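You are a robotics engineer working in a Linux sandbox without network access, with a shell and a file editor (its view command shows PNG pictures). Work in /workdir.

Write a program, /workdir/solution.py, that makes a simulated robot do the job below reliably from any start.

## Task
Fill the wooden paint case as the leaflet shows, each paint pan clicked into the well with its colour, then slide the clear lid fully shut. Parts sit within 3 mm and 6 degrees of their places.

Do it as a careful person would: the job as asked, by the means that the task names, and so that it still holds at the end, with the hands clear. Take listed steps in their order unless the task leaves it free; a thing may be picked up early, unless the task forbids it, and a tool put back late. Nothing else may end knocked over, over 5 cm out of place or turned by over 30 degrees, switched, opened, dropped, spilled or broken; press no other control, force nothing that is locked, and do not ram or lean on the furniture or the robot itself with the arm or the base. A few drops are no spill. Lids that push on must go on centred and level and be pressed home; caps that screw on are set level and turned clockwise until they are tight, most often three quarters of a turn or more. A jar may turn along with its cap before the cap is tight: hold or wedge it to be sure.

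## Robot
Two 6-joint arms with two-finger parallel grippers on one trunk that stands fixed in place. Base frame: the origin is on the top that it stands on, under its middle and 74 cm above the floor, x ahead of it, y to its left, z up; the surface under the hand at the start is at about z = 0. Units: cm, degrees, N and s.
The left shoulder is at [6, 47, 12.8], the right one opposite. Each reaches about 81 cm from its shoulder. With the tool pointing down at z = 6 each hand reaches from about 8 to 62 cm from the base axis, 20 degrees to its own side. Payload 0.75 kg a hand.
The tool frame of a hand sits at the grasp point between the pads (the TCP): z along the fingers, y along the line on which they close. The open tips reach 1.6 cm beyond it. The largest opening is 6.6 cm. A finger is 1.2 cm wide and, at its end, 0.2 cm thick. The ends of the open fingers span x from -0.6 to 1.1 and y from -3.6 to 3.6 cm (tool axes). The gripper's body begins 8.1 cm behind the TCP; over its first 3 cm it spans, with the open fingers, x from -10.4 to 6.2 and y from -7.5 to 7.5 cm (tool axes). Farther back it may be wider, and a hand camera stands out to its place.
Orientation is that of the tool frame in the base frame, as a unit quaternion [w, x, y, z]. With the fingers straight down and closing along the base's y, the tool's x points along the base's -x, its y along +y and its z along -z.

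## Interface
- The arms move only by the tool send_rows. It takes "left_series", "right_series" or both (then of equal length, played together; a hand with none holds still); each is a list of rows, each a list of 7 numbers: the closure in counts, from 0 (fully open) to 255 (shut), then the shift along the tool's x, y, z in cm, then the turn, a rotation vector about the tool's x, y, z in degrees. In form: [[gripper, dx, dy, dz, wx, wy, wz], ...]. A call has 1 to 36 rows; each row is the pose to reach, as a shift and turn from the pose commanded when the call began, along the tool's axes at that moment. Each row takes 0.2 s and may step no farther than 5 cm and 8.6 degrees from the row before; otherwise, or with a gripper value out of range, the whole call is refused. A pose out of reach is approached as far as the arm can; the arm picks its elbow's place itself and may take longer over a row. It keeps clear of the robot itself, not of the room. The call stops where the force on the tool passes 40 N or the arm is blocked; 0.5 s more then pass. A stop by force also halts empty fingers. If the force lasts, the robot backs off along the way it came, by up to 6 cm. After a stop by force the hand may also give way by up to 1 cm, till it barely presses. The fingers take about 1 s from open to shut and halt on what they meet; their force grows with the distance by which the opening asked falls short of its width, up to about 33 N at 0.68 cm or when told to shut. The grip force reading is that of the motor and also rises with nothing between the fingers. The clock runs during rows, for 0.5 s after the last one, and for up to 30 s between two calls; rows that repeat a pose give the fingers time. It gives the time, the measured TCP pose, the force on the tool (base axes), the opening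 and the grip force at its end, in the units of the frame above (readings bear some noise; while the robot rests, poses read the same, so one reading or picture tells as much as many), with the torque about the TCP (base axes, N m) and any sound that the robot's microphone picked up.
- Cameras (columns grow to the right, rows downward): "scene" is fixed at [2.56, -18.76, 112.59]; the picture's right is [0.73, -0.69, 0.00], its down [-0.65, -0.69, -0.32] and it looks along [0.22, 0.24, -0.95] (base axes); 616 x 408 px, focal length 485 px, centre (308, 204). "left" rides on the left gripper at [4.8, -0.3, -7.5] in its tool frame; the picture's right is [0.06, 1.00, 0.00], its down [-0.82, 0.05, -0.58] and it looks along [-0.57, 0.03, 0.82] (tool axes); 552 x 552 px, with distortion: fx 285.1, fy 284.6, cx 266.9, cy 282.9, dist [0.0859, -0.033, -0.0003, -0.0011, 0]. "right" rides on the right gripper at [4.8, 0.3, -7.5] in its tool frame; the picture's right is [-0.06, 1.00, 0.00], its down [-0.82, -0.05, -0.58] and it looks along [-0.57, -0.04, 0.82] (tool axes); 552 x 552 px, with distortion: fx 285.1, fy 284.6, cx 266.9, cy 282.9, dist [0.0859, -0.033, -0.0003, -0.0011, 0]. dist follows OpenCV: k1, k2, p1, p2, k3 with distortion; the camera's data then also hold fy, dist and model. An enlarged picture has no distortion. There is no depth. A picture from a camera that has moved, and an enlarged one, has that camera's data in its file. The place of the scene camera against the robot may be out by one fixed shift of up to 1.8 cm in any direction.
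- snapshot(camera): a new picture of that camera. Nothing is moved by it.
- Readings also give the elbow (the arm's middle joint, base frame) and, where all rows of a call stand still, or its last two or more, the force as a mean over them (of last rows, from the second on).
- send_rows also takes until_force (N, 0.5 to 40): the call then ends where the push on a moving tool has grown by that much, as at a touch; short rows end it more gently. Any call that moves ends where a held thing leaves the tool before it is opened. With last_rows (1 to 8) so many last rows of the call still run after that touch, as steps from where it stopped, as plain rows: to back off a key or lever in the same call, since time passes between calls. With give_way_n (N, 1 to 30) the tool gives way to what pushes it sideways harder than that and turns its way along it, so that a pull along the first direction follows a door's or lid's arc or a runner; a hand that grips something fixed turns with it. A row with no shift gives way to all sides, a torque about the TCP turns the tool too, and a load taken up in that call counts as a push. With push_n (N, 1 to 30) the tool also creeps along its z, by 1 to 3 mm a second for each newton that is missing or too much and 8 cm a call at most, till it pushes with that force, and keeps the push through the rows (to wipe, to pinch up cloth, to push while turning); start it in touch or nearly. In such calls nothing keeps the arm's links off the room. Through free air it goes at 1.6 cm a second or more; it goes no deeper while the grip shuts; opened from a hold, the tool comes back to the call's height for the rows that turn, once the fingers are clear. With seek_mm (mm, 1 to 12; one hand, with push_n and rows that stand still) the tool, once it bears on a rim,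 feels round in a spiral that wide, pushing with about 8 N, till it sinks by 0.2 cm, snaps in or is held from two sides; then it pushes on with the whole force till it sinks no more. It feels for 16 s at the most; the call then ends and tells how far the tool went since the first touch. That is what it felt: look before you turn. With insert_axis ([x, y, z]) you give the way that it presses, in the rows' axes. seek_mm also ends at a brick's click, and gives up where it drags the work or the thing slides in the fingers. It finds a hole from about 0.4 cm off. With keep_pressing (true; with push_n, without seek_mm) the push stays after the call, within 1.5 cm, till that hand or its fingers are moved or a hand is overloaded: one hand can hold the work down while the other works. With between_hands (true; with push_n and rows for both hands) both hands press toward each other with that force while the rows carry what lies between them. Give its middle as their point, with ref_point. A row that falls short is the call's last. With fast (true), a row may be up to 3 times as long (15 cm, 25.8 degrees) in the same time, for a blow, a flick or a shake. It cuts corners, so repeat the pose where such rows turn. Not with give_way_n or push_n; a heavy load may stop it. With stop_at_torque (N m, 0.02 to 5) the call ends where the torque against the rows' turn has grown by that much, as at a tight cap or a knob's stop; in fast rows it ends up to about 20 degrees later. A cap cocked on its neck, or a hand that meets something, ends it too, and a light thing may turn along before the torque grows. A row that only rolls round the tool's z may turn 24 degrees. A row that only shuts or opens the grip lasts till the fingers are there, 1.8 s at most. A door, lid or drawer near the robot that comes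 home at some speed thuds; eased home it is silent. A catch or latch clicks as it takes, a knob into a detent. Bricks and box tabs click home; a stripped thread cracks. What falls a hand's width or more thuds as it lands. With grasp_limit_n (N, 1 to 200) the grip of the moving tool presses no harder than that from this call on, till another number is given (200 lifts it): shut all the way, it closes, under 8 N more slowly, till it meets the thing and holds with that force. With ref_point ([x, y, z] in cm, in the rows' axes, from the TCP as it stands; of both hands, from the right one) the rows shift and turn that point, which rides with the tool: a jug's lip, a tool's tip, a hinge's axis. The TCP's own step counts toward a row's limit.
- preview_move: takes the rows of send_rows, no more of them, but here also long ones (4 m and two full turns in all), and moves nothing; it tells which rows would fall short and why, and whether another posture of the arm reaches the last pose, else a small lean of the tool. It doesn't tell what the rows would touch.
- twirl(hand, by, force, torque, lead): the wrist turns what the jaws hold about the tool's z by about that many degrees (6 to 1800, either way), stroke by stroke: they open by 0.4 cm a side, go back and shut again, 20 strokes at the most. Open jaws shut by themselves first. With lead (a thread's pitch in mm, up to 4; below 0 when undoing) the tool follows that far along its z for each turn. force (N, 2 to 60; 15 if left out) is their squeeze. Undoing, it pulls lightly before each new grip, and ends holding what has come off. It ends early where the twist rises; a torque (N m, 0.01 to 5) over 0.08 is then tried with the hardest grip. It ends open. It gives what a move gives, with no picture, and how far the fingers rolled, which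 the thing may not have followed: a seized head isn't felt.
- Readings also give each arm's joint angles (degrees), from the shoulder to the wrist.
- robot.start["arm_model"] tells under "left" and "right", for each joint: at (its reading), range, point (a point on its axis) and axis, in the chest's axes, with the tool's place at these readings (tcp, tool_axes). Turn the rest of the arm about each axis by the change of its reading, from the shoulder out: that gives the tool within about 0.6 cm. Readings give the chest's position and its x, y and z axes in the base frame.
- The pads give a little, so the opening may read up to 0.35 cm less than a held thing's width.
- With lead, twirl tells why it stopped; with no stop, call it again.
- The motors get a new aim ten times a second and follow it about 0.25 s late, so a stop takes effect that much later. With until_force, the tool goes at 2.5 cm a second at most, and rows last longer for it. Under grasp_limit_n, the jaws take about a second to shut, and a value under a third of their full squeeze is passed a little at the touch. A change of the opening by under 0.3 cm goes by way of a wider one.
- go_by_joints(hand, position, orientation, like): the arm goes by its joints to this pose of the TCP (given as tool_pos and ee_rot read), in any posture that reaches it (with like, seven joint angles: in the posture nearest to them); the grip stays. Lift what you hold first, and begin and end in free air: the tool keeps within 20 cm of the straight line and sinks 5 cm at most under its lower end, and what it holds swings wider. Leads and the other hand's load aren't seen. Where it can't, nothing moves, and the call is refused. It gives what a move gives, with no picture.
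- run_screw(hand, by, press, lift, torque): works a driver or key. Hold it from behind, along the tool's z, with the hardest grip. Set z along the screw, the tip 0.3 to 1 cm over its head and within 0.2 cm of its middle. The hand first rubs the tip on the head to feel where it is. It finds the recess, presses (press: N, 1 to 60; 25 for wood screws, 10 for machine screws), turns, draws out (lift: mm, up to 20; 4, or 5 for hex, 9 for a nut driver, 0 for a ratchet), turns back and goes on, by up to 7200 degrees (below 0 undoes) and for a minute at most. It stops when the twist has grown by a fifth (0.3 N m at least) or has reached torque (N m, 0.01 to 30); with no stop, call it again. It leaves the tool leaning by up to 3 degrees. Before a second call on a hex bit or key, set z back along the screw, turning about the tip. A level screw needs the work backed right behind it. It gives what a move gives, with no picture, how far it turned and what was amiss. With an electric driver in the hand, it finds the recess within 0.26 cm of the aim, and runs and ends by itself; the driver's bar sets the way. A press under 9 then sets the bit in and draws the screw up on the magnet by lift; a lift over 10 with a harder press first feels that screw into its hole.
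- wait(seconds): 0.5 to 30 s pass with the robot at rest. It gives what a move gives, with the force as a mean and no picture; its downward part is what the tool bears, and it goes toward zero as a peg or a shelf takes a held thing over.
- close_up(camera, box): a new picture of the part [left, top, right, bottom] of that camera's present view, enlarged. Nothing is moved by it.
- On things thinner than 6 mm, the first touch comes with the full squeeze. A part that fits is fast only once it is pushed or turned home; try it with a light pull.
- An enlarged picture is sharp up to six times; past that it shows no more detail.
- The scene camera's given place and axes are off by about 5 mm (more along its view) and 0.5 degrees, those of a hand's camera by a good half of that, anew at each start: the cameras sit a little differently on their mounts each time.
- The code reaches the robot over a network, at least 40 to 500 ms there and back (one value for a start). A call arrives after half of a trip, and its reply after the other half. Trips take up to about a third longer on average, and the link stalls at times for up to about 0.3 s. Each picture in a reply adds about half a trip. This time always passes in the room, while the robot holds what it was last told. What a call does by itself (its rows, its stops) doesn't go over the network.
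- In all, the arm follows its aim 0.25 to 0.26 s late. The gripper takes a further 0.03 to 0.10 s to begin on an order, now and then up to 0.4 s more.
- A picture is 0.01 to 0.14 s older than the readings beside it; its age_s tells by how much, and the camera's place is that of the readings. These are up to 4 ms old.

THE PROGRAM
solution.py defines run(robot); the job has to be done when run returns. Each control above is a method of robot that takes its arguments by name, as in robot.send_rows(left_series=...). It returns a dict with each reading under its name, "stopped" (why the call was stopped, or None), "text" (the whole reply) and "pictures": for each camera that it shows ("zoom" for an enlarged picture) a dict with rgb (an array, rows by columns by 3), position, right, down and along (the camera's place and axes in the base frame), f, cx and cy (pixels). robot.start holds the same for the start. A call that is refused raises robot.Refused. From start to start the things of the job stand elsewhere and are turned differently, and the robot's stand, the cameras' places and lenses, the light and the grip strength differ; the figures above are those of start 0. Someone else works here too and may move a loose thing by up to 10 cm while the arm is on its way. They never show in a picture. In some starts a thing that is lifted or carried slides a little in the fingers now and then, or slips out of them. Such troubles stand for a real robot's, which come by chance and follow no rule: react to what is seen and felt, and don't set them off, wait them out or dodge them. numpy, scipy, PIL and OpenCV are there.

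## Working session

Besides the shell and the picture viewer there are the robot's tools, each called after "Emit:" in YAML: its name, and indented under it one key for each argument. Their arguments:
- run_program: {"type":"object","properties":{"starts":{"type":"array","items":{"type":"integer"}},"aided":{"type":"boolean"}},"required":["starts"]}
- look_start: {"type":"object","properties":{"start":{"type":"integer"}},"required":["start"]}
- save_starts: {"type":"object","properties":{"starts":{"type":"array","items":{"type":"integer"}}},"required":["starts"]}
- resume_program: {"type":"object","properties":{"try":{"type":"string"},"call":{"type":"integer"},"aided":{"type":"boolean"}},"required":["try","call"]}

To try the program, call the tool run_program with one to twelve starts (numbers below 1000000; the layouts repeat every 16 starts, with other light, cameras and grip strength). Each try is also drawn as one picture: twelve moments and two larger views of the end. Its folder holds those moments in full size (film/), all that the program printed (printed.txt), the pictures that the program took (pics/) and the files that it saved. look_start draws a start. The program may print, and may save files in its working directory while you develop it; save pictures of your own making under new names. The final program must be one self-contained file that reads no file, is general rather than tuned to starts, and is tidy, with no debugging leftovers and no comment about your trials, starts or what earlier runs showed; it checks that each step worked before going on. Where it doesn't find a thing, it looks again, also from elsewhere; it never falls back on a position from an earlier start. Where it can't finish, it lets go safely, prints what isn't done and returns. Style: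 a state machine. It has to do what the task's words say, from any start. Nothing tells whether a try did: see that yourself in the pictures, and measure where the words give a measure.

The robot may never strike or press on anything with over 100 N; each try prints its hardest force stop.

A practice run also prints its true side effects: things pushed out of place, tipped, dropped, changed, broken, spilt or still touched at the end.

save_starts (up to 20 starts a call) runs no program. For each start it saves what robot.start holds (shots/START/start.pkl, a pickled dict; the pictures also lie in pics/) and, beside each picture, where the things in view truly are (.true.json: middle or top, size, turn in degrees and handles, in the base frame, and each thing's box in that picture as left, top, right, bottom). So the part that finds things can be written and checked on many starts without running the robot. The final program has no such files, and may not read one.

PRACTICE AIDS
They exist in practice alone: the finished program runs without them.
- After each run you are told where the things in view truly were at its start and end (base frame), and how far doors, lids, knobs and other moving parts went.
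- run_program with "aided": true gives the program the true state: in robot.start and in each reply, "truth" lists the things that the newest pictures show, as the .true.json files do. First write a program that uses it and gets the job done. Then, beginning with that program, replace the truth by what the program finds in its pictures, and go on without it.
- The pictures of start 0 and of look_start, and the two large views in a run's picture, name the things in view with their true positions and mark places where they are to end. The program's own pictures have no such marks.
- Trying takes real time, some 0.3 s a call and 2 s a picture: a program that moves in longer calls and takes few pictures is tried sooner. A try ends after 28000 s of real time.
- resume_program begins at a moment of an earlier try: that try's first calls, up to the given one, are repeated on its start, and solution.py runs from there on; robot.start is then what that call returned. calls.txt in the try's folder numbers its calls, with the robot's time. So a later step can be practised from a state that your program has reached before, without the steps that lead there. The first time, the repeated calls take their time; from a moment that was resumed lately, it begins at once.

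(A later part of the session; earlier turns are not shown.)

```bash
cd /workdir && cat src/50_plan.py
```

```text
# ---------------------------------------------------------------------------------------------
# Planning
# ---------------------------------------------------------------------------------------------

PAD = np.array([0.2, 0.0, 1.15])
HOVER = 5.0
CLEAR_SIGHT = np.array([-0.2, 0.0, 0.98])  # the middle of what a hand camera sees past the fingers

PITCHES = (0, 12, -12, 24, -24, 35, -35)
TURNING = ((0, -38), (180, 52))  # flip and pitch from which the hand clears the table after a quarter turn

# Ways from one pose to another, the shortest first: the least height, the greatest distance from
# the shoulder, and steps aside or round the shoulder after the start and before the goal.
STEPS = [pose(step) for step in ring(10, 0, 8)] + [flat(0, 0, angle) for angle in (-30, 30, -60, 60)]
WAYS = [(height, radius, pose(), pose()) for height, radius in
        sorted(itertools.product((0, 8, 10, 13, 18, 24, 30), (99, 50, 43, 36, 28)),
               key=lambda way: way[0] + 0.4 * (55 - min(way[1], 55)))]
WAYS += [(height, radius, *steps) for height, radius in ((8, 99), (13, 50), (24, 43), (13, 36), (13, 28), (20, 24))
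         for step in STEPS for steps in ((step, pose()), (pose(), step))]

# thing: what is put down in the end.  hold: pose in the tool frame of what is taken.  source: where
# that lies.  spot: where it is to be put on the table, or None if it goes into the case.
Plan = namedtuple("Plan", "thing cost arm pitch hold width opening source spot")


def hold_for(grip, flip, pitch):
    """Pose of a part in the tool frame when it is held by the given grip."""
    lean = math.radians(pitch)
    height = grip.tips + 0.7 * abs(math.sin(lean)) + (FINGERTIP - PAD[2]) * math.cos(lean)
    return inv(tool_down((grip.x, grip.y, height), grip.closing - 90 + flip, pitch) @ pose(-PAD))


def spins_of(name):
    """The turns after which a part looks the same."""
    return [flat(0, 0, spin) for spin in range(0, 360, SHAPES[name].period)]


def load_points(solids, hold):
    """Points on the edges of a held part, in the tool frame."""
    points = []
    for solid in solids:
        low, high = solid.points.min(axis=0), solid.points.max(axis=0)
        axes = [np.linspace(a, b, 2 + int((b - a) / 2.5)) for a, b in zip(low, high)]
        points.append(corners(*axes))
    return apply(hold, np.concatenate(points))


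def cheapest(options):
    """What the option with the least cost offers, or None."""
    return min(options, key=lambda option: option[0], default=(None, None))[1]


def clearance(points, solids):
    return min(solid.distance(points).min() for solid in solids)


def drag_path(start, end):
    """Poses of the case on its way across the table: it is shifted first and then turned."""
    shift, spin = end[:3, 3] - start[:3, 3], wrap(yaw_of(end) - yaw_of(start))
    shifts = [pose(shift * share) @ start for share in np.linspace(0, 1, 2 + int(norm(shift) / 2))]
    return shifts + [shifts[-1] @ flat(0, 0, a) for a in np.linspace(0, spin, 2 + int(abs(spin) / 6))[1:]]


def tow_path(start, end, hold):
    """Tool poses for dragging the case.  The wall twists between the pads, so the hand turns ahead of it."""
    path = []
    for case in drag_path(start, end):
        T = case @ inv(hold)
        T[:3, :3] = turn(z=np.clip(0.6 * wrap(yaw_of(case) - yaw_of(start)), -12, 12)) @ T[:3, :3]
        path.append(T)
    return path


class Scene:
    """What is known of the table, and the planning of moves in it."""

    def __init__(self, arms):
        self.arms = arms
        self.case = None
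        self.fixtures = MAST + [solid.at(flat(*arm.shoulder[:2])) for arm in arms for solid in ARM_BASE]
        self.loose = {}
        self.filled = set()
        self.failures = Counter()  # of parts, by arm and pitch

    def covers(self):
        return self.fixtures + [CASE_BLOCK.at(self.case)]

    def obstacles(self, arm, without=()):
        solids = [solid.grown(1.0) for solid in self.fixtures]
        if "hand" not in without:
            solids += self.other(arm).solids(self.other(arm).q)
        places = dict(self.loose)
        if self.case is not None and "case" not in without:
            solids += [solid.at(self.case) for solid in CASE_WALLS]
            places.update({name: self.case @ PARTS[name].seat for name in self.filled})
        return solids + [solid.at(T) for name, T in places.items() if name not in without
                         for solid in SHAPES[name].solids]

    def stance_cost(self, arm, T, hand, solids, least=0.12, rises=(0, 1.5, HOVER)):
        """How awkward it is to come down on the tool pose T; infinite if it cannot be done."""
        path = [arm.joints(raised(T, rise)) for rise in rises]
        if any(q is None for q in path) or np.abs(path[0] - path[-1]).max() > 60:
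            return math.inf
        room = min(clearance(arm.skin(q, hand), solids) for q in path)
        if room < least:
            return math.inf
        elbow, roll, bend = path[-1][2], abs(path[0][5]), min(q[4] for q in path)
        return (4 * max(0, 0.9 - room) + max(0, 55 - elbow) / 12 + max(0, 35 - bend) / 8
                + roll / 300 + max(0, roll - 152) / 4)

    def best_stance(self, arm, hold, places, width, solids):
        hand, back = hand_points(width), inv(hold)
        return min(((self.stance_cost(arm, T @ back, hand, solids), T) for T in places),
                   key=lambda option: option[0])

    def run_in_cost(self, arm, hold):
        """How awkward it is to slide the lid in."""
        hand, solids = hand_points(2.5), self.obstacles(arm, ["case", "lid", "hand"])
        points = load_points(PARTS["lid"].solids, self.case @ LID_ENTRY @ flat(1.5, 0))
        if clearance(points, solids) < 0:
            return math.inf
        cost = max(self.stance_cost(arm, self.case @ LID_ENTRY @ flat(-depth, 0) @ inv(hold), hand, solids,
                                    rises=(0, 2.2)) for depth in (-1.5, 7.5, 22.5))
        return cost if cost < math.inf and any(self.watchpoints(arm, hold)) else math.inf

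    def placing_cost(self, name, arm, hold, width, spot=None):
        """How awkward it is to put a part, held like this, on a spot or into the case."""
        if name == "lid" and spot is None:
            return self.run_in_cost(arm, hold)
        end = self.case @ PARTS[name].seat if spot is None else spot
        return self.best_stance(arm, hold, [end @ spin for spin in spins_of(name)],
                                width + 0.5, self.obstacles(arm, [name, "hand"]))[0]

    def picking(self, name, arm, hold, width, source):
        """How awkward it is to pick a part up like this, with the opening and its turn that suit best."""
        places, solids = [source @ spin for spin in spins_of(name)], self.obstacles(arm, [name, "hand"])
        options = []
        for slack, extra in ((2.0, 0), (1.0, 1)):
            cost, place = self.best_stance(arm, hold, places, width + slack, solids)
            options.append((cost + extra, width + slack, place))
            if cost < 1:
                break
        return min(options, key=lambda option: option[0])

    def ways_to_hold(self, name):
        """Each arm, pitch, hold and width for a part, with what that choice costs."""
        grips, flips = SHAPES[name].grips, (0, 180) if SHAPES[name].period == 360 else (0,)
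        for grip, pitch, arm, flip in itertools.product(grips, PITCHES, self.arms, flips):
            cost = abs(pitch) / 12 + 0.1 * (pitch < 0) + 1.5 * grips.index(grip)
            cost += 1.5 * self.failures[name, arm.side, pitch]
            yield cost, arm, pitch, hold_for(grip, flip, pitch), grip.width

    def can_place(self, name, most):
        return any(self.placing_cost(name, arm, hold, width) + abs(pitch) / 12 < most
                   for _, arm, pitch, hold, width in self.ways_to_hold(name) if abs(pitch) / 12 < most)

    def can_pick(self, name, most):
        return any(self.picking(name, arm, hold, width, self.loose[name])[0] + abs(pitch) / 12 < most
                   for _, arm, pitch, hold, width in self.ways_to_hold(name) if abs(pitch) / 12 < most)

    def with_case_at(self, case):
        other = copy.copy(self)
        other.case = case
        return other

    def suits(self, name):
        """Whether the case stands where the part goes in easily, and out of the way of its picking."""
        return self.can_place(name, 2.5) and (self.can_pick(name, 3.5)
                                              or not self.with_case_at(None).can_pick(name, 2))

    def plan(self, name, source, spot=None):
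        """The best way for one arm to take a part from source to a spot or into the case, or None."""
        if name in TURNS and spot is None:
            return self.plan_turn(name, source)
        best, least = None, math.inf
        for cost, arm, pitch, hold, width in self.ways_to_hold(name):
            cost += self.placing_cost(name, arm, hold, width, spot) if cost < least else 0
            if cost < least:
                picking, opening, start = self.picking(name, arm, hold, width, source)
                if cost + picking < least:
                    least = cost + picking
                    best = Plan(name, least, arm, pitch, hold, width, opening, start, spot)
        return best

    def plan_turn(self, name, source):
        """The best way to give a fallen part a quarter turn where it lies on the table, or None."""
        (after, frame), grip, plans = TURNS[name], SHAPES[name].grips[0], []
        opening, solids = min(grip.width + 2, WIDEST), self.obstacles(None, [name, "hand"])
        hand = hand_points(opening)
        for arm, (flip, pitch), spin in itertools.product(self.arms, TURNING, spins_of(name)):
            hold, start = hold_for(grip, flip, pitch), source @ spin
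            spot = start @ pose(R=turn(y=-90) @ frame[:3, :3])
            ends = start @ inv(hold), spot @ inv(hold @ frame)
            cost = sum(self.stance_cost(arm, T, hand, solids, least=1.0) for T in ends)
            if cost < math.inf:
                cost += 0.5 * (pitch > 0) + 1.5 * self.failures[after, arm.side, pitch]
                plans.append(Plan(after, cost, arm, pitch, hold, grip.width, opening, start, spot))
        return min(plans, key=lambda plan: plan.cost, default=None)

    def free_spots(self, name, near):
        """Level poses at which a part would lie clear of everything else, the nearest first."""
        part, solids = SHAPES[name], self.obstacles(None, [name, "hand"]) + [CASE_BLOCK.at(self.case)]
        points = load_points(part.solids, np.eye(4))
        spots = [flat(x, y, yaw) for x in range(16, 50, 4) for y in range(-40, 41, 4)
                 for yaw in range(0, part.period, 45)]
        for spot in sorted(spots, key=lambda spot: apart(spot, near)):
            if clearance(apply(spot, points), solids) > 2.5:
                yield spot

    def plan_relay(self, name, steepest):
        """A way to take a part to a free spot from which it goes into the case at a small pitch, or None."""
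        options = []
        near, most = (self.loose[name], 600) if name in TURNS else (flat(28, 0), 120)
        for spot in itertools.islice(self.free_spots(name, near), most):
            second = self.plan(name, spot)
            first = second and abs(second.pitch) <= steepest and self.plan(name, self.loose[name], spot)
            if first:
                options.append((first.cost + second.cost, first))
                if options[-1][0] < 2.5 or len(options) > 10:
                    break
        return cheapest(options)

    def plan_drag(self, names):
        """A way to drag the case by a wall toward the nearest pose that suits the parts, if there is need."""
        if all(self.suits(name) for name in names):
            return None
        hand, solids = hand_points(2.4), self.obstacles(None, ["case", "hand"])
        skin = load_points([CASE_BLOCK], np.eye(4))
        room = min(0.5, clearance(apply(self.case, skin), solids) - 0.2)
        moves = corners(range(-16, 17, 4), range(-16, 17, 4), range(-180, 180, 15))
        for dx, dy, spin in sorted(moves, key=lambda move: norm(move / (5, 5, 30)))[1:]:
            end = pose((dx, dy, 0)) @ self.case @ flat(0, 0, spin)
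            if any(clearance(apply(T, skin), solids) < room for T in drag_path(self.case, end)[::-1]):
                continue
            if not all(self.with_case_at(end @ flat(*error)).suits(name)
                       for error in ((0, 0, 0), (1.5, 0, 5), (1.5, 0, -5)) for name in names):
                continue
            spot, plans = end @ flat(0, 0, np.clip(spin, -45, 45) - spin), []
            for arm, grip, flip, pitch in itertools.product(self.arms, CASE_GRIPS, (0, 180), PITCHES[:3]):
                hold = hold_for(grip, flip, pitch)
                path = tow_path(self.case, spot, hold)
                cost = max(self.stance_cost(arm, T, hand, solids) for T in path)
                if cost < 2 and np.abs(np.diff([arm.joints(T) for T in path], axis=0)).max() < 30:
                    cost += abs(pitch) / 12 + 1.5 * self.failures["case", arm.side, pitch]
                    plans.append(Plan("case", cost, arm, pitch, hold, grip.width, 2.4, self.case, spot))
            if plans:
                return min(plans, key=lambda plan: plan.cost)
        return None

    def next_move(self, name, may_detour):
        """The plan for a loose part: straight into the case, or first a move that makes that easier."""
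        direct, detour = self.plan(name, self.loose[name]), None
        if name in TURNS:
            detour = None if direct and direct.cost < 4 and self.loose[name][2, 3] == 0 else self.plan_relay(name, 90)
        elif may_detour and self.loose[name][2, 3] > 0:
            detour = None if direct and name == "lid" else self.plan_relay(name, 90)
        elif may_detour:
            if name == "brush" and "lid" in self.loose:  # the brush would slide in a case that is dragged later
                detour = self.plan_drag(["lid", name])
            detour = detour or self.plan_drag([name])
            if not detour and not (direct and abs(direct.pitch) <= 12):
                detour = self.plan_relay(name, 12 if direct else 90)
        return detour or direct

    def other(self, arm):
        return next(other for other in self.arms if other is not arm)

    def viewpoints(self, arm, points, beside, keep_off=()):
        """Tool poses, with their costs, from which the hand camera looks at the points past the solids beside it."""
        middle, hand = points.mean(axis=0), hand_points(WIDEST)
        solids = [*self.obstacles(arm, ["hand", "lid"]), *beside, *keep_off]
        for distance, pitch, roll in itertools.product((19, 23, 28), range(-12, 61, 12), range(-135, 136, 45)):
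            T = tool_down(middle, arm.heading(middle), pitch) @ flat(0, 0, roll)
            T = T @ pose(-arm.mount[:3, 3] - distance * CLEAR_SIGHT)
            cost = self.stance_cost(arm, T, hand, solids, least=2.0, rises=(0,))
            if cost < math.inf:
                seen = arm.last_view.from_joints(arm.joints(T)).sees(points, self.fixtures + beside).mean()
                if seen > 0.4:
                    yield 10 * (1 - seen) + cost + distance / 8 + abs(pitch) / 40, T

    def watchpoints(self, arm, hold):
        """Viewpoints of the other hand for the lid's way in: slanting, to show its height, but not grazing."""
        helper, mouth = self.other(arm), apply(self.case, corners((4, 9, 14, 19), (-8, 0, 8), (GROOVE_FLOOR,)))
        before, inside = (arm.solids(arm.joints(self.case @ LID_ENTRY @ flat(-depth, 0, z=rise) @ inv(hold)))
                          for depth, rise in ((-1.5, 2.2), (7.5, 0)))
        for cost, T in self.viewpoints(helper, mouth, before, [solid.grown(2.0) for solid in inside]):
            x, y, z = (inv(self.case @ LID_ENTRY) @ T @ helper.mount)[:3, 3]
            if x < LID_NOSE[0] - 5:
                yield cost + max(0, 40 - math.degrees(math.atan2(z, math.hypot(x, y)))) / 8, T

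    def route(self, arm, goal, hand, solids, hold=None):
        """A clear joint path to the goal: up, in and aside if need be, across, and down again."""
        start, end = arm.tool, arm.joints(goal)
        if end is None:
            raise Trouble(f"the {arm.side} hand cannot reach where it has to go")
        upright = hold is not None and tilt_of(start @ hold) < 30

        def via(T, height, radius):
            out = T[:2, 3] - arm.shoulder[:2]
            return pose((*(out * min(0, radius / norm(out) - 1)), max(0, height - T[2, 3]))) @ T

        def across(A, B):
            first, last = arm.joints(A), arm.joints(B)
            if first is None or last is None:
                return None
            path = []
            for share in np.linspace(0, 1, 2 + int(np.abs(last - first).max() / 3))[1:]:
                q = first + share * (last - first)
                T = arm.forward(q)
                T[2, 3] = A[2, 3] + share * (B[2, 3] - A[2, 3])
                if upright and 0 < share < 1:
                    up = (T @ hold)[:3, 2]
                    T[:3, :3] = turn(*np.degrees(np.cross(up, UP))) @ T[:3, :3]
                mended = arm.joints(T)
                path.append(mended if mended is not None and np.abs(mended - q).max() < 30 else q)
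            return path

        def clear(path, margin):
            return all(clearance(arm.skin(q, hand), solids) > margin for q in path)

        near = [clearance(arm.skin(q, hand), solids) - 0.15 for q in (arm.q, end)]
        for margin in (1.5, np.clip(min(near), 0.2, 1.0)):
            for height, radius, first, last in WAYS:
                A, D = via(start, height, radius), via(goal, height, radius)
                B, C = (pose(arm.shoulder) @ step @ pose(-arm.shoulder) @ T for step, T in ((first, A), (last, D)))
                legs = [arm.line(start, A), arm.line(A, B), across(B, C), arm.line(C, D), arm.line(D, goal)]
                bounds = (near[0], near[0], margin, near[1], near[1])
                if all(legs) and all(clear(leg, min(margin, bound)) for leg, bound in zip(legs, bounds)):
                    return sum(legs, [])
        raise Trouble(f"there is no clear way for the {arm.side} hand")
```

```bash
cd /workdir && sed -n 1,330p src/60_job.py
```

```text
# ---------------------------------------------------------------------------------------------
# The job
# ---------------------------------------------------------------------------------------------

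# Where the hands look from: distance and bearing (toward the middle) from the shoulder, height,
# pitch and roll.
OVERVIEW = [(40, 50, 30, 8, 0), (40, 18, 30, 5, 0), (22, 25, 25, 0, 0), (22, 75, 25, 0, 0), (36, 82, 28, 0, 0)]
FURTHER_VIEWS = [(r, bearing, z, pitch, roll) for r, z, pitch, roll in
                 ((34, 22, 0, 90), (46, 20, 12, 0), (34, 22, 0, -90), (24, 16, -10, 0))
                 for bearing in (95, 65, 35, 5) if r < 40 or bearing < 90]
# Views of the case for the calibration: distance short of it, height, pitch and roll.
CASE_VIEWS = [(0, 13, 0, -140), (0, 13, 0, -65), (2, 11, 25, 0), (0, 11, 0, 0), (0, 13, 0, 70),
              (0, 15, 0, 140), (8, 19, 0, 0)]
IN_HAND = [0.3, 0.3, 0.2, 3, 3, 3]
# Where a part is aimed, from the middle of its place, each time that it has stopped on the rim.
ASIDES = [(0, 0), (0, 0), (0.1, 0), (-0.1, 0), (0, 0.1), (0, -0.1), (0, 0)]
MOST_TROUBLES, MOST_DETOURS, MOST_STEPS = 8, 6, 500


class Job:
    """The state machine.  Each state is a method that gives the next state."""

    def __init__(self, robot):
        self.robot = robot
        self.arms = [Arm(robot, side) for side in ("left", "right")]
        self.scene = Scene(self.arms)
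        self.views = []
        self.troubles, self.detours = Counter(), Counter()
        self.touched, self.unpressed, self.unchecked = set(), set(), set()
        self.name = "case"    # what is being worked on
        self.arm = None       # the working arm
        self.plan = None
        self.hold = None      # pose of the held part in the tool frame
        self.seat = None      # the pose in the case that the part is being brought to
        self.goal = None      # the same in the base frame

    def run(self, state):
        for step in itertools.count():
            log('STATE', state.__name__, self.name); checkpoint(self, state.__name__)  #dev
            try:
                state = state()
            except (Trouble, self.robot.Refused, ValueError) as trouble:
                print(f"Trouble: {trouble}.")
                self.troubles[self.name] += 1
                if isinstance(trouble, Missing):
                    self.scene.loose.pop(self.name, None)
                state = self.recover if self.troubles[self.name] <= MOST_TROUBLES else self.give_up
            if state is None:
                return
            if step == MOST_STEPS:
                state = self.give_up

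    # Moving and looking

    def travel(self, arm, goal, without=()):
        """Go to a pose by a clear way, with the part in hand if there is one."""
        hand, hold = hand_points(arm.width), self.hold if arm is self.arm else None
        if hold is not None:
            hand = np.r_[hand, load_points(SHAPES[self.name].solids, hold)]
        path = self.scene.route(arm, goal, hand, self.scene.obstacles(arm, without), hold)
        if not arm.follow(path, 3.4 if hold is None else 2.4):
            raise Trouble(f"the {arm.side} arm was stopped on its way")

    def withdraw(self, arm):
        """Let go, take the fingers straight up and only then open them wide."""
        if arm.closure == 255:
            arm.grip(min(arm.width + 0.7, WIDEST))
        arm.lift(8 - apply(arm.tool, TIPS)[:, 2].min())
        if arm.closure:
            arm.grip(WIDEST)

    def use(self, arm):
        """Make this the working arm, with the other one out of its way."""
        if self.arm not in (None, arm):
            self.park(self.arm)
        self.arm = arm

    def park(self, arm):
        self.travel(arm, tool_down(arm.shoulder * (1, 1, 0) + (22, 0, 24)))

    def look_from(self, arm, radius, bearing, height, pitch, roll):
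        """A view from a place given by distance and bearing from the shoulder, if the arm gets there."""
        heading = -arm.sign * bearing
        place = arm.shoulder * (1, 1, 0) + turn(z=heading) @ (radius, 0, height)
        self.use(arm)
        try:
            self.travel(arm, tool_down(place, heading, pitch) @ flat(0, 0, roll))
        except Trouble:
            log('no view', arm.side, radius, bearing, height, pitch, roll)  #dev
            return None
        return arm.look()

    def views_of(self, place, arms):
        """Views of a place, first from near by and then of the whole table."""
        arms = sorted(arms, key=lambda arm: norm(place - arm.shoulder) - 12 * (arm is self.arm))
        for arm in arms:
            distance, bearing = norm((place - arm.shoulder)[:2]), -arm.sign * arm.heading(place)
            for height, roll in ((17, 0), (13, 90), (13, -90)) if distance < 70 else ():
                radius = np.clip(distance - 2, 20, 55)
                yield self.look_from(arm, radius, bearing, height, max(0, 1.6 * (radius - 47)), roll)
        for places in (OVERVIEW, FURTHER_VIEWS):
            for arm in arms:
                for place in places:
                    yield self.look_from(arm, *place)

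    def held_solids(self, view):
        solids = [] if self.hold is None else SHAPES[self.name].solids
        return [solid.at(view.tool @ self.hold) for solid in solids]

    def see_case(self, view):
        """The case as this view shows it, or None.  Keeps the scene up to date."""
        fit = spot_case(view, self.scene.filled, self.scene.case, covers=self.held_solids(view))
        log('case', fit and (untwist(inv(self.scene.case) @ fit.pose), round(fit.score, 2), fit.count))  #dev
        if fit:
            self.scene.case = levelled(fit.pose)
        return fit and fit.pose

    def aim_at_seat(self, view):
        """Set the goal from this view of the case.  Tells whether the case is where it was."""
        expected, case = self.scene.case, self.see_case(view)
        if case is not None:
            self.goal = case @ self.seat
        return case is not None and shifted(case, expected) < 1.0

    def see_held(self, view):
        """Measure how the part sits in the fingers, where it may have slid or swung."""
        if not self.holds_something():
            raise Trouble(f"the {self.name} has slipped out of the fingers")
        pads, fits = view.tool @ pose(PAD), []
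        for swing in (0, 12, -12, 24, -24):
            guess = view.tool @ swung(PAD, swing) @ self.hold
            fits.append(view.fit(SHAPES[self.name].edges, guess, IN_HAND, 12, frame=pads))
            if fits[-1].score > 0.75:
                break
        fit = max(fits, key=lambda fit: fit.score)
        log('held', untwist(inv(pads) @ fit.pose @ inv(self.hold) @ pose(PAD)), round(fit.score, 2), fit.count, len(fits))  #dev
        if fit.score < 0.55:
            raise Trouble(f"the {self.name} is not in the fingers as it was")
        self.hold = inv(view.tool) @ fit.pose

    def holds_something(self):
        return self.arm.closure == 255 and self.arm.width > 0.1

    # Getting to know the arms and the table

    def wake(self):
        for arm in self.arms:
            arm.sync()
            arm.grip(WIDEST)
        for arm in self.arms:
            self.park(arm)
            arm.balance = white_balance(self.robot.snapshot(camera=arm.side)["pictures"][arm.side]["rgb"])
        return self.find_case

    def find_case(self):
        for place in OVERVIEW + FURTHER_VIEWS:
            for arm in self.arms:
                view = self.look_from(arm, *place)
                fit = view and spot_case(view, (), loose=True)
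                if fit:
                    self.scene.case = levelled(fit.pose)
                    return self.calibrate
        raise Trouble("the case is not to be seen")

    def calibrate(self):
        sightings, self.views = [], []
        for arm in sorted(self.arms, key=lambda arm: arm is not self.arm):
            out = self.scene.case[:3, 3] - arm.shoulder
            distance, bearing = norm(out[:2]), -arm.sign * arm.heading(self.scene.case[:3, 3])
            views = []
            for short, height, pitch, roll in CASE_VIEWS:
                radius = min(distance - short, 60)
                lean = max(pitch, 1.6 * (radius - 50) + height - 12, 2 * (distance - radius - 10))
                views.append(self.look_from(arm, radius, bearing, height, min(lean, 35), roll))
            views += [self.look_from(arm, *place) for place in OVERVIEW]
            for view in filter(None, views):
                fit = spot_case(view, (), loose=True)
                if fit:
                    sightings.append(sighting(view, fit, view.q, [0.015] * 3 + [0.08] * 3))
                self.views.append(view)
            for view in self.views[-2:]:
                sightings += finger_sighting(view)
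        case, agreed = calibrate(self.arms, sightings, self.scene.case)
        for arm in self.arms:
            votes = [vote for vote, seen in zip(agreed, sightings) if seen.arm is arm]
            if sum(votes) < max(6, 0.75 * len(votes)):
                raise Trouble("the views of the case do not agree")
        self.scene.case = case
        log('case', untwist(self.scene.case), *(arm.cal for arm in self.arms))  #dev
        return self.survey

    def survey(self):
        scene = self.scene
        for view in self.views:
            view.place()
        leaflet = spot_leaflet(self.views)
        if leaflet is not None:
            scene.fixtures.append(LEAFLET.at(leaflet))
        carton = spot_carton(self.views, scene.covers())
        if carton is not None:
            scene.fixtures.append(CARTON.at(carton).grown(0.7))
        log('leaflet', leaflet is not None and untwist(leaflet), 'carton', carton is not None and untwist(carton))  #dev
        high = [view for view in self.views if view.eye[2] > 25]
        for name in PARTS:
            fits = []
            for fit in filter(None, (spot(view, name, scene.covers()) for view in high)):
                fits.append(fit)
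                if fit.count > 150 and fit.score > 0.93:
                    break
            if fits:
                scene.loose[name] = levelled(max(fits, key=lambda fit: fit.count * fit.score ** 4).pose)
            log(name, len(fits), fits and untwist(scene.loose[name])[[0, 1, 5]])  #dev
        self.views = []
        return self.choose

    # Fetching a part

    def choose(self):
        scene = self.scene
        for arm in self.arms:
            if arm.has_heard("pop"):
                self.unpressed = scene.filled & set(WELLS)
            arm.heard.clear()
        if self.unpressed and "lid" not in scene.filled:
            self.name = min(self.unpressed)
            return self.revisit
        if self.unchecked:
            return self.inspect
        todo = [name for name in PARTS if name not in scene.filled]
        if not todo:
            return self.finish
        self.name = next((shape for shape in POSTURES[todo[0]] if shape in scene.loose), todo[0])
        return self.approach if self.name in scene.loose else self.search

    def search(self):
        """Look for a part.  One that the fingers have touched may have fallen over."""
        scene, name = self.scene, self.name
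        for view in filter(None, self.views_of(self.arm.tool[:3, 3], self.arms)):
            case = self.see_case(view)
            shape, place = locate(view, POSTURES[name] if name in self.touched else [name], scene)
            if shape is None:
                continue
            log('found', shape, untwist(place)); tr(self, name, False)  #dev
            if (shape == name and case is not None and apart(place, case @ PARTS[name].seat) < 0.3
                    and seated(view, case, name)):
                self.put_in()
            else:
                scene.loose[shape] = place
            return self.choose
        raise Trouble(f"the {name} is not to be seen")

    def approach(self):
        name = self.name
        self.plan = plan = self.scene.next_move(name, self.detours[name] < MOST_DETOURS)
        if plan is None:
            raise Missing(f"no hand can take the {name} to its place")
        log('plan', plan.thing, plan.arm.side, round(plan.cost, 2), untwist(plan.source @ inv(plan.hold))[:3], 'pitch', plan.pitch, 'width', plan.width, plan.opening, 'spot', plan.spot is not None and untwist(plan.spot))  #dev
        self.detours[name] += plan.spot is not None
        self.hover()
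        return self.take_case if plan.thing == "case" else self.grasp

    def hover(self):
        """Bring the opened fingers over what the plan has them take."""
        plan = self.plan
        self.use(plan.arm)
        plan.arm.closure = closure_for(plan.opening)
        self.travel(plan.arm, raised(plan.source @ inv(plan.hold), HOVER))

    def close_on(self, goal, what):
        """Come down to the goal and shut the fingers."""
        arm, width = self.arm, self.plan.width
        arm.glide(raised(goal, 2.0), 1.5)
        arm.settle(raised(goal, 2.0), PAD, (0.2, 0.2, 0.6, 2, 2, 2))
        arm.glide(raised(goal, 0.5), 0.7)
        if arm.lower(goal, PAD) > 0.35:
            raise Trouble(f"the fingers do not get down round the {what}")
        arm.grip(0)
        log('grasped', arm.miss(goal, PAD), arm.width)  #dev
        centred = norm(arm.miss(goal, PAD)[:2]) < 0.6
        if not (centred and self.holds_something() and width - 0.45 < arm.width < width + 0.3):
            raise Missing(f"the fingers did not close on the {what}")

    def grasp(self):
        arm, name, plan = self.arm, self.name, self.plan
        askew = plan.source[2, 3] > 0
        covers = [] if name == "lid" else case_solids(self.scene.case)
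        fit = arm.look().fit(SHAPES[name].edges, plan.source, ASKEW if askew else LEVEL, 14, covers)
        log('part', untwist(inv(plan.source) @ fit.pose), round(fit.score, 2), fit.count)  #dev
        if fit.score < (0.45 if name in TURNS else 0.6):
            raise Missing(f"the {name} is no longer where it was seen")
        source = righted(name, fit.pose) if askew else levelled(fit.pose)
        goal = source @ inv(plan.hold)
        self.touched.add(name)
        self.close_on(goal, name)
        self.hold = inv(arm.tool) @ source
        self.hold[1, 3] = plan.hold[1, 3]
        del self.scene.loose[name]
        if self.in_grooves():
            return self.shut_lid
        if not arm.lift(max(1.5, CASE_TOP + 1 - source[2, 3])):
            raise Trouble(f"the {name} was not lifted")
        if plan.thing != name:
            self.name, self.hold = plan.thing, self.hold @ TURNS[name][1]
        if plan.spot is not None:
            return self.set_down
        return self.carry_lid if name == "lid" else self.carry

    def bring_over(self, target, height):
        """Carry the held part to above the target, turned as suits the arm.  Gives that turn of it."""
        arm, scene = self.arm, self.scene
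        places = [target @ spin for spin in spins_of(self.name)]
        cost, place = scene.best_stance(arm, self.hold, places, self.plan.width + 0.5,
                                        scene.obstacles(arm, [self.name]))
        if cost == math.inf:
            raise Trouble(f"the {self.name} cannot be put in its place as it is held")
        self.travel(arm, raised(place @ inv(self.hold), height))
        return inv(target) @ place

    def release(self):
        self.hold = None
        self.arm.grip(self.plan.width + 0.7, self.arm.aim)

    def set_down(self):
        arm = self.arm
        place = self.plan.spot @ self.bring_over(self.plan.spot, HOVER)
        with suppress(Trouble):
            self.see_held(arm.look())
        goal = place @ inv(self.hold)
```

```bash
cd /workdir && sed -n 331,620p src/60_job.py
```

```text
        arm.glide(raised(goal, 0.8), 1.0)
        arm.lower(raised(goal, -0.15), self.hold[:3, 3], 3.0)
        self.scene.loose[self.name] = levelled(arm.tool @ self.hold)
        self.release()
        self.withdraw(arm)
        tr(self, self.name)  #dev
        return self.choose

    # Moving the case, where it does not suit a part as it stands

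    def take_case(self):
        scene, plan = self.scene, self.plan
        if self.see_case(self.arm.look()) is None or shifted(scene.case, plan.source) > 1.5:
            return self.regain_case
        self.close_on(scene.case @ inv(plan.hold), "wall of the case")
        return self.drag_case

    def drag_case(self):
        arm, plan = self.arm, self.plan
        path = [arm.joints(T) for T in tow_path(plan.source, plan.spot, plan.hold)[1:]]
        self.unchecked |= self.scene.filled
        if not arm.follow(path, 0.6):
            raise Trouble("the case does not slide")
        self.scene.case = plan.spot
        tr(self, 'lid')  #dev
        arm.grip(plan.opening)
        self.withdraw(arm)
        return self.regain_case

    def regain_case(self):
        arms = self.arms if self.hold is None else [self.arm]
        for view in filter(None, self.views_of(self.scene.case[:3, 3], arms)):
            if self.see_case(view) is not None:
                return self.choose if self.hold is None else self.carry_lid if self.name == "lid" else self.carry
        raise Trouble("the case is not to be seen")

    # Putting a part in the case

    def carry(self):
        seat = PARTS[self.name].seat
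        self.seat = seat @ self.bring_over(self.scene.case @ seat, 4.3)
        view = self.arm.look()
        self.see_held(view)
        return self.insert if self.aim_at_seat(view) else self.regain_case

    def insert(self):
        """Lower the part into its place.  Where it stops on the rim, lift it and try a little aside."""
        arm, name = self.arm, self.name
        for attempt, aside in enumerate(ASIDES):
            arm.glide(raised(self.goal @ inv(self.hold), 1.4), 1.2)
            view, expected = arm.look(), self.goal
            self.see_held(view)
            self.aim_at_seat(view)
            if apart(self.goal, expected) > 1:
                raise Trouble("the case has moved")
            goal, point = self.goal @ flat(*aside) @ inv(self.hold), self.hold[:3, 3]
            goal = raised(goal, max(0, TRAY_TOP - apply(self.seat @ inv(self.hold), TIPS)[:, 2].min()))
            arm.settle(raised(goal, 1.2), point, (0.25, 0.25, 0.35, 1.5, 1.5, 1.5))
            arm.lower(raised(goal, 0.9), point)
            arm.plunge(raised(goal, TRAY_TOP - WELL_FLOOR), point, 0.3)
            left = arm.lower(goal, point)
            log('left', attempt, left, arm.miss(goal, point))  #dev
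            if left < (0.3 if name in WELLS else min(0.18 + 0.02 * attempt, 0.3)) and self.holds_something():
                self.release()
                self.put_in()
                return self.press if name in WELLS else self.check
        raise Trouble(f"the {name} does not go down into its place")

    def put_in(self):
        """Note that the part is in its place, and what is still to be done about that."""
        self.scene.filled.add(self.name)
        self.unchecked.add(self.name)
        self.unpressed |= {self.name} & set(WELLS)

    def revisit(self):
        """Go back to a pan that may not be clicked in."""
        scene = self.scene
        self.plan = scene.plan(self.name, scene.case @ PARTS[self.name].seat)
        if self.plan is None:
            raise Trouble(f"no hand can press the {self.name} home")
        self.seat = inv(scene.case) @ self.plan.source
        self.hover()
        return self.press if self.aim_at_seat(self.arm.look()) else self.regain_case

    def press(self):
        """Push a pan home with the fingertips, harder and harder till it has clicked."""
        arm = self.arm
        goal = self.goal @ inv(self.plan.hold)
        goal = raised(goal, self.goal[2, 3] + PAINT_LEVEL - apply(goal, (0.35, 0, FINGERTIP))[2])
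        arm.glide(raised(goal, 1.2), 1.2)
        arm.grip(0.4)
        arm.glide(raised(goal, 0.2), 0.5)
        for force in (6, 10, 15, 20):
            arm.drive([arm.bear((0, 0, -force), PAD)] * 2)
            log('pressed', arm.miss(goal, PAD), arm.load(), arm.heard)  #dev
            if force >= 10 and arm.has_heard("snap"):
                break
        arm.glide(raised(goal, 1.0), 1.0)
        self.unpressed.discard(self.name)
        return self.check

    def check(self):
        """A look at the part from where the hand is.  Before the lid goes on, all are checked anew."""
        self.withdraw(self.arm)
        view = self.arm.look()
        case = self.see_case(view)
        tr(self, self.name)  #dev
        if case is not None and seated(view, case, self.name):
            self.unchecked.discard(self.name)
        if len(self.scene.filled) == len(PARTS) - 1:
            self.unchecked = set(self.scene.filled)
        return self.choose

    def inspect(self):
        """Look at the whole case from above, with the other hand too if a part seems astray."""
        scene, seen = self.scene, False
        points = apply(scene.case, corners((-10, -3, 3, 10), (-7, 0, 7), (TRAY_TOP,)))
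        for arm in (self.arm, self.helper):
            self.use(arm)
            goal = cheapest(scene.viewpoints(arm, points, self.helper.solids(self.helper.q)))
            if goal is None:
                continue
            self.travel(arm, goal)
            view = arm.look()
            case = self.see_case(view)
            if case is not None:
                seen = True
                self.unchecked = {name for name in self.unchecked if not seated(view, case, name)}
            if not self.unchecked:
                return self.choose
        if not seen:
            return self.regain_case
        astray = [name for name in PARTS if name in self.unchecked]
        scene.filled -= self.unchecked
        self.unchecked, self.name = set(), astray[0]
        raise Missing(f"the {self.name} does not sit in its place")

    # The lid

    @property
    def helper(self):
        return self.scene.other(self.arm)

    def in_grooves(self):
        """Whether the hand has the lid, with its nose under the lips of the case."""
        if self.name != "lid" or self.hold is None:
            return False
        nose = apply(inv(self.scene.case) @ self.arm.tool @ self.hold, LID_NOSE)
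        return nose[0] < LIPS_END and abs(nose[1]) < 1 and abs(nose[2] - GROOVE_FLOOR) < 0.5

    def watch(self):
        """Have the other hand look at the case and the lid.  Gives the lid's nose in the case's frame."""
        arm, view = self.arm, self.helper.look()
        covers = [HAND_BLOCK.at(arm.tool)]
        case = spot_case(view, self.scene.filled, self.scene.case, covers=covers)
        guesses = [arm.tool @ self.hold @ swung((KNOB_X, 0, 0), swing) for swing in (0, 2, -2, 4)]
        lid = max((view.fit(lid_edges, guess, [0.5, 0.5, 0.4, 1.5, 2.5, 1.5], 14, covers) for guess in guesses),
                  key=lambda fit: fit.score)
        log('watch case', case and (untwist(inv(self.scene.case) @ case.pose), round(case.score, 2), case.count), 'lid', untwist(inv(arm.tool @ self.hold) @ lid.pose), round(lid.score, 2), lid.count)  #dev
        if case is None or lid.score < 0.55 or not self.holds_something():
            raise Trouble("the case and the lid are not seen where they should be")
        self.scene.case = levelled(case.pose)
        against = inv(case.pose) @ lid.pose
        self.hold = inv(arm.tool) @ self.scene.case @ against
        log('   nose', apply(against, LID_NOSE), 'knob', apply(against, (10, 0, 0)), rotvec(against[:3, :3])); tr(self, 'lid')  #dev
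        return apply(against, LID_NOSE)

    def lid_goal(self, depth, nose=0.0, tail=0.0):
        """The tool pose at which the lid is that far in, with its nose and tail that much too high."""
        slope = math.degrees((nose - tail) / 21)
        return self.scene.case @ LID_ENTRY @ flat(-depth, 0, z=nose) @ swung(LID_NOSE, slope) @ inv(self.hold)

    def carry_lid(self):
        arm, scene = self.arm, self.scene
        self.see_held(arm.look())
        if scene.run_in_cost(arm, self.hold) == math.inf:
            raise Trouble("the lid cannot be slid in as it is held")
        watchpoints = sorted(scene.watchpoints(arm, self.hold), key=lambda option: option[0])[:4]
        self.travel(arm, self.lid_goal(-1.5, 2.2, 2.2))
        self.see_held(arm.look())
        self.travel(self.helper, watchpoints[self.troubles["lid"] % len(watchpoints)][1])
        return self.lay_lid

    def lay_lid(self):
        """Lay the lid's nose on the ledge in front of the grooves."""
        arm, expected = self.arm, self.scene.case
        self.watch()
        if shifted(self.scene.case, expected) > 1.5:
            self.park(self.helper)
            return self.carry_lid
        arm.glide(self.lid_goal(0, 0.9, 1.2), 1.0)
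        for _ in range(3):
            self.watch()
            goal, nose = self.lid_goal(0, 0.8, 1.1), apply(self.hold, LID_NOSE)
            if norm(arm.miss(goal, nose)[:2]) < 0.2:
                break
            arm.settle(goal, nose, (0.12, 0.12, 0.25, 1.0, 1.0, 0.7))
        for sink, gap in ((0.2, 0.12), (0.45, 0.12), (0.7, 0.25)):
            arm.glide(self.lid_goal(0, -sink, 0.3), 0.4)
            x, y, z = self.watch()
            if x < 11.4 and abs(y) < 0.35 and -0.35 < z - GROOVE_FLOOR < gap:
                return self.enter_lid
        raise Trouble("the lid's nose does not lie on the ledge")

    def enter_lid(self):
        for depth, sink in ((3.0, 0.1), (7.5, 0.0)):
            self.arm.glide(self.lid_goal(depth, -sink, sink), 0.5)
            if self.watch()[0] > LIPS_END + 3.3 - depth or not self.in_grooves():
                raise Trouble("the lid does not run in its grooves")
        return self.shut_lid

    def shut_lid(self):
        """Push the lid home with the fingers loose round its knob, so that it cannot jam."""
        arm = self.arm
        arm.grip(2.3)
        self.park(self.helper)
        near, home, back = (self.lid_goal(depth, 0.3, 0.3) for depth in (19.5, 22.5, 21.5))
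        if (inv(self.scene.case) @ arm.tool @ self.hold)[0, 3] > 3:
            arm.glide(near, 1.0)
        arm.glide(home, 0.3)
        tr(self, 'lid')  #dev
        arm.glide(back, 0.5)
        self.hold = None
        self.put_in()
        self.withdraw(arm)
        return self.choose

    # Troubles and endings

    def recover(self):
        """Get clear; then try again with the part as it is held, or begin afresh with it."""
        for arm in self.arms:
            arm.sync()
        if self.name == "case":
            return self.wake
        arm, scene = self.arm, self.scene
        if self.plan is not None:
            scene.failures[self.plan.thing, self.plan.arm.side, self.plan.pitch] += 1
        if self.hold is None or not self.holds_something():
            self.hold = self.plan = None
            self.withdraw(arm)
            return self.choose
        if self.in_grooves():
            arm.glide(self.lid_goal(-0.3, 0.1, 0.2), 0.6)
        arm.lift(max(0.5, CASE_TOP + 1.5 - (arm.tool @ self.hold)[2, 3]), 1.0)
        self.park(self.helper)
        if self.troubles[self.name] % 2 and self.plan.spot is None:
            return self.regain_case if self.name == "lid" else self.carry
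        return self.put_aside

    def put_aside(self):
        scene, name = self.scene, self.name
        if name == "lid":
            self.unchecked |= scene.filled
        for spot in scene.free_spots(name, self.arm.tool @ self.hold):
            if scene.placing_cost(name, self.arm, self.hold, self.plan.width, spot) < 2:
                self.plan = self.plan._replace(spot=spot)
                return self.set_down
        raise Trouble(f"there is no free spot for the {name}")

    def give_up(self):
        with suppress(Trouble, self.robot.Refused):
            if self.hold is not None and self.holds_something() and not self.in_grooves():
                self.put_aside()()
        return self.finish if self.hold is None else self.lay_down

    def lay_down(self):
        """Take what is still in the hand straight down till it rests on something."""
        arm = self.arm
        with suppress(Trouble, self.robot.Refused):
            for _ in range(int((arm.tool @ self.hold)[2, 3] / 0.6) + 1):
                if not (self.holds_something() and arm.glide(raised(arm.tool, -0.6), 0.5)) or arm.load() > 5:
                    break
        return self.finish

    def finish(self):
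        self.hold = None
        for arm in self.arms:
            with suppress(Trouble, self.robot.Refused):
                self.withdraw(arm)
                self.park(arm)
        todo = [name for name in PARTS if name not in self.scene.filled - self.unpressed - self.unchecked]
        print("Not in place: " + ", ".join(todo) + "." if todo else "The case is filled and its lid is shut.")
        return None


def run(robot):
    job = Job(robot)
    job.run(job.wake)
```

```bash
cd /workdir && cat tmp/t17.py; echo ------; cat tmp/t18.py; echo -----; cat tmp/t19.py; echo -----; cat dev/raw.py dev/off.py dev/spy.py dev/go.py dev/ed.py dev/sh.sh; ls runs 2>/dev/null | tail -30; ls
```

```text
exec(open('/workdir/dev/raw.py').read())
def log(*a): print('   ',*a)
ims=[]
for n in (359,362,386,420,422):
    v=rawview('030_start64',n); filled=set(PARTS)-{'lid'}-({'brush'} if n<380 else set())
    f=rawcase(v,filled); print(n,f and (untwist(f.pose),f.score), f and apply(inv(f.pose@PARTS['eraser'].seat),v.eye))
    if not f: continue
    print(seated(v,f.pose,'eraser'))
    T=f.pose@PARTS['eraser'].seat
    im=draw(v,eraser_edges(apply(inv(T),v.eye)),T,scale=5)
    u=(v.project(T[None,:3,3]+(0,0,.7))[0]*5).astype(int); im=cv2.copyMakeBorder(im,300,300,300,300,0)
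    ims.append(im[u[1]:u[1]+600,u[0]+100:u[0]+500])
tile(ims,5)
------
import glob,re,numpy as np,collections
half=dict(eraser=(2.1,1),palette=(2,4.3),brush=(7,.6))
R=collections.defaultdict(list)
for f in sorted(glob.glob('/workdir/runs/0*/log.txt')):
    run=f.split('/')[-2]
    if int(run[:3])<18: continue
    truth={}
    for l in open(f):
        m=re.search(r'truth (\w+) \[(.*?)\] yaw (\S+) tilt (\d+) (\[.*?\])',l)
        if m: truth[m[1]]=(m[2].split(),m[4],m[5])
        m=re.search(r'^(\S+) seated (\w+) \[(.*?)\] (\S+) (\d+)(?: rise (\S+))?',l)
        if m:
            e=np.array(m[3].split(),float); n=m[2]; k=n if n in half or n=='lid' else 'pan'
            hx,hy=half.get(n,(0,0)); a=abs(np.radians(e[5]))
            R[k].append((max(abs(e[0])+hy*a,abs(e[1])+hx*a),float(m[6] or 0),float(m[4]),int(m[5]),run,m[1],e[[0,1,5]],truth.get(n)))
for k,r in R.items():
    a=np.array([x[:4] for x in r]); print('==',k,len(r),np.percentile(a[:,0],[50,90,97]).round(2),np.percentile(a[:,1],[50,90,97]),np.percentile(a[:,2],[1,5,50]),np.percentile(a[:,3],[1,5,50]))
    for x in r:
        if x[0]>dict(brush=.22,lid=.16).get(k,.14) or x[1]>.16 or x[2]<.8: print('  ',round(x[0],2),*x[1:])
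-----
import glob,re,numpy as np,pickle
np.set_printoptions(suppress=True,precision=2,linewidth=200)
for f in sorted(glob.glob('/workdir/runs/0*/log.txt')):
    run=f.split('/')[-2]
    if int(run[:3])<20: continue
    on=False
    for l in open(f):
        if 'plan brush' in l: on='False' in l; H=[]; plan=l.split(); part=None; miss=None
        if not on: continue
        g=lambda: np.array(re.search(r'\[(.*?)\]',l)[1].split(),float)
        if ' part [' in l: part=g()
        if ' held [' in l: H.append(g()); call=l.split()[0].split('/')[1]
        if l.split()[1]=='left': miss=g()
        if 'truth brush' in l and H: t=g()
        if 'seated brush' in l and H:
            C=pickle.load(open(f.replace('log.txt','check.pkl'),'rb'))
            c=[c for c in C if c<=int(call) and C[c]['state']=='insert'][-1]; hold=C[c]['job']['hold']
            s=np.sign(hold[0,0])
            print(run,call,plan[3],'pitch',plan[plan.index('pitch')+1],'dir',s,'part',part[[0,2]],'held',np.sum(H,0)[[0,2,4]],'along',round(s*np.sum(H,0)[0],2),'seated',g()[0],'truth',t[0],'miss',miss[:2]); on=False
-----
exec(open('/workdir/dev/lib.py').read())
import json
ST=pickle.load(open('/workdir/shots/4/start.pkl','rb'))
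def rawview(run,n,width=6.6,balance=None):
    f=glob.glob(f'/workdir/runs/{run}/pics/{n:03d}_*.png')[0]; side=f.split('_')[-1][:-4]
    p=json.load(open(f[:-4]+'.json')); p['rgb']=cv2.imread(f)[:,:,::-1].copy()
    a=Arm(FakeRobot(ST),side)
    a.q=a.nominal_joints(camera_pose(p)@inv(a.mount)); a.width=width
    g=sorted(glob.glob(f'/workdir/runs/{run}/pics/*_{side}.png'))[1]
    a.balance=white_balance(cv2.imread(g)[:,:,::-1])
    return View(a,p)
def rawcase(v,filled):
    f=spot_case(v,filled,loose=True)
    return f and (spot_case(v,filled,f.pose) or f)
exec(open('/workdir/dev/lib.py').read())
exec(open('/workdir/dev/spy.py').read())
def log(*a): pass
print=_print
class Dummy:
    start=None
    class Refused(Exception): pass
def offline(run,call): return restore(Job,Dummy(),run,call)


import pickle, time, traceback, os
np.set_printoptions(suppress=True,linewidth=220,precision=2)
NOW=[0,0]
_print=print
LOGF=[]
def _log(*a):
    if not LOGF: LOGF.append(open('log.txt','w'))
    _print(*a,file=LOGF[0],flush=True)
def log(*a): _log('%.0f/%d'%tuple(NOW),*a)
def print(*a,**k): _log(*a); _print(*a)
class Spy:
    def __init__(s,robot): s.r=robot; s.start=robot.start; s.Refused=robot.Refused; s.truth={}; s.note(robot.start); s.last=robot.start
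    def note(s,r):
        for t in r.get('truth',[]) or []: s.truth[t['name']]=t
    def __getattr__(s,n):
        def f(**kw):
            r=getattr(s.r,n)(**kw); s.note(r); NOW[1]+=1
            if 'time_s' in r: NOW[0]=r['time_s']; s.last=r
            extra=[l[:200] for l in r['text'].split('\n') if l and not l.startswith(('time_s','left_','right_','chest','left joints allow','right joints allow','stops so far','taken')) and 'times; it has' not in l]
            if extra: log('   >>',extra)
            return r
        return f
SHOTS=[]; CHECK={}
_view_init=View.__init__
def _init(self,arm,picture):
    _view_init(self,arm,picture); SHOTS.append(dict(side=arm.side,q=arm.q.copy(),width=arm.width,picture={k:v for k,v in picture.items() if k!='rgb'},call=NOW[1],cal=arm.cal.copy(),balance=arm.balance,mount=arm.mount,shoulder=arm.shoulder))
View.__init__=_init
def freeze(o,job):
    if isinstance(o,Arm): return ('@arm',o.side)
    if isinstance(o,Solid): return ('@solid',o.points,o.planes)
    if isinstance(o,View): return None
    if hasattr(o,'_fields'): return ('@nt',type(o).__name__,[freeze(x,job) for x in o])
    if isinstance(o,(list,tuple,set)): return type(o)(freeze(x,job) for x in o)
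    if isinstance(o,dict): return {k:freeze(v,job) for k,v in o.items()}
    if isinstance(o,np.ndarray): return o.copy()
    if callable(o): return ('@state',o.__name__)
    return o
def thaw(o,job):
    if isinstance(o,tuple) and o and isinstance(o[0],str) and o[0].startswith('@'):
        if o[0]=='@arm': return job.arms[o[1]=='right']
        if o[0]=='@solid': return Solid(o[1],o[2])
        if o[0]=='@state': return getattr(job,o[1])
        return globals()[o[1]](*[thaw(x,job) for x in o[2]])
    if isinstance(o,(list,tuple,set)): return type(o)(thaw(x,job) for x in o)
    if isinstance(o,dict): return {k:thaw(v,job) for k,v in o.items()}
    return o
def checkpoint(job,state):
    pick=lambda o,skip: freeze({k:v for k,v in vars(o).items() if k not in skip},job)
    CHECK[NOW[1]]=dict(state=state,arms=[pick(a,('robot',)) for a in job.arms],scene=pick(job.scene,('arms',)),job=pick(job,('arms','scene','robot')))
def restore(cls,robot,run,call):
    c=pickle.load(open(f'/workdir/runs/{run}/check.pkl','rb'))[call]; NOW[1]=call
    real=getattr(robot,'start',None); robot.start=pickle.load(open('/workdir/shots/4/start.pkl','rb'))
    job=cls(robot); robot.start=real
    for a,d in zip(job.arms,c['arms']): vars(a).update({k:v for k,v in thaw(d,job).items() if k!='last_view'})
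    vars(job.scene).update(thaw(c['scene'],job)); vars(job).update(thaw(c['job'],job))
    job.scene.failures=Counter(job.scene.failures); job.troubles=Counter(job.troubles); job.detours=Counter(job.detours)
    return job,getattr(job,c['state'])
def dump(**kw):
    pickle.dump(dict(shots=SHOTS,**kw),open('log.pkl','wb')); pickle.dump(CHECK,open('check.pkl','wb'))
LONG=dict(palette='mixing palette',brush='paint brush',eraser='eraser',lid='clear sliding lid',case='wooden paint case',**{c:c+' paint pan' for c in PAINT})
def tr(job,name,shoot=True):
    r=job.arm.robot; name=name.split()[0]
    if not r.truth: return
    if shoot: r.snapshot(camera=job.arm.side)
    t=r.truth.get(LONG[name]); c=r.truth['wooden paint case']
    if t: log('   truth',name,apply(inv(flat(*c['centre'][:2],c['yaw'])),t['centre'])-(PARTS[name].seat[:3,3]*(1,1,0)),'yaw',wrap(t['yaw']-c['yaw'],PARTS[name].period),'tilt',t['tilt'],t['foot_top_z'],'case',c['centre'],c['yaw'],c['tilt'])
def main(robot,cls,resume=None):
    robot=Spy(robot)
    if resume: job,state=restore(cls,robot,*resume)
    else: job=cls(robot); state=job.wake
    try: job.run(state)
    except Exception: print(traceback.format_exc())
    dump()
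def run(robot): main(robot,Job)
def edit(p,*pairs):
    p='/workdir/src/'+p if '/' not in p else p
    s=open(p).read()
    for a,b in zip(pairs[::2],pairs[1::2]):
        assert s.count(a)==1,(p,s.count(a),a); s=s.replace(a,b)
    open(p,'w').write(s)
show () 
{ 
    f=/workdir/runs/$1/log.txt; [ -f $f ] || f=/workdir/runs/$1/printed.txt
    awk -v a="$2" -v b="$3" '{split($1,t,"/"); if(t[2]!="") c=t[2]+0; if(c>=a&&c<=b) print}' $f | cut -c1-200
}
028_start49
028_start50
028_start51
028_start52
028_start53
029_start17
029_start29
029_start31
029_start44
029_start45
029_start46
029_start49
029_start50
030_start60
030_start61
030_start62
030_start63
030_start64
030_start65
030_start66
030_start67
030_start68
030_start69
031_start62
031_start64
031_start65
031_start68
032_start64
033_start64
034_start64
dev
pics
runs
shots
solution.py
src
start0
tmp
```

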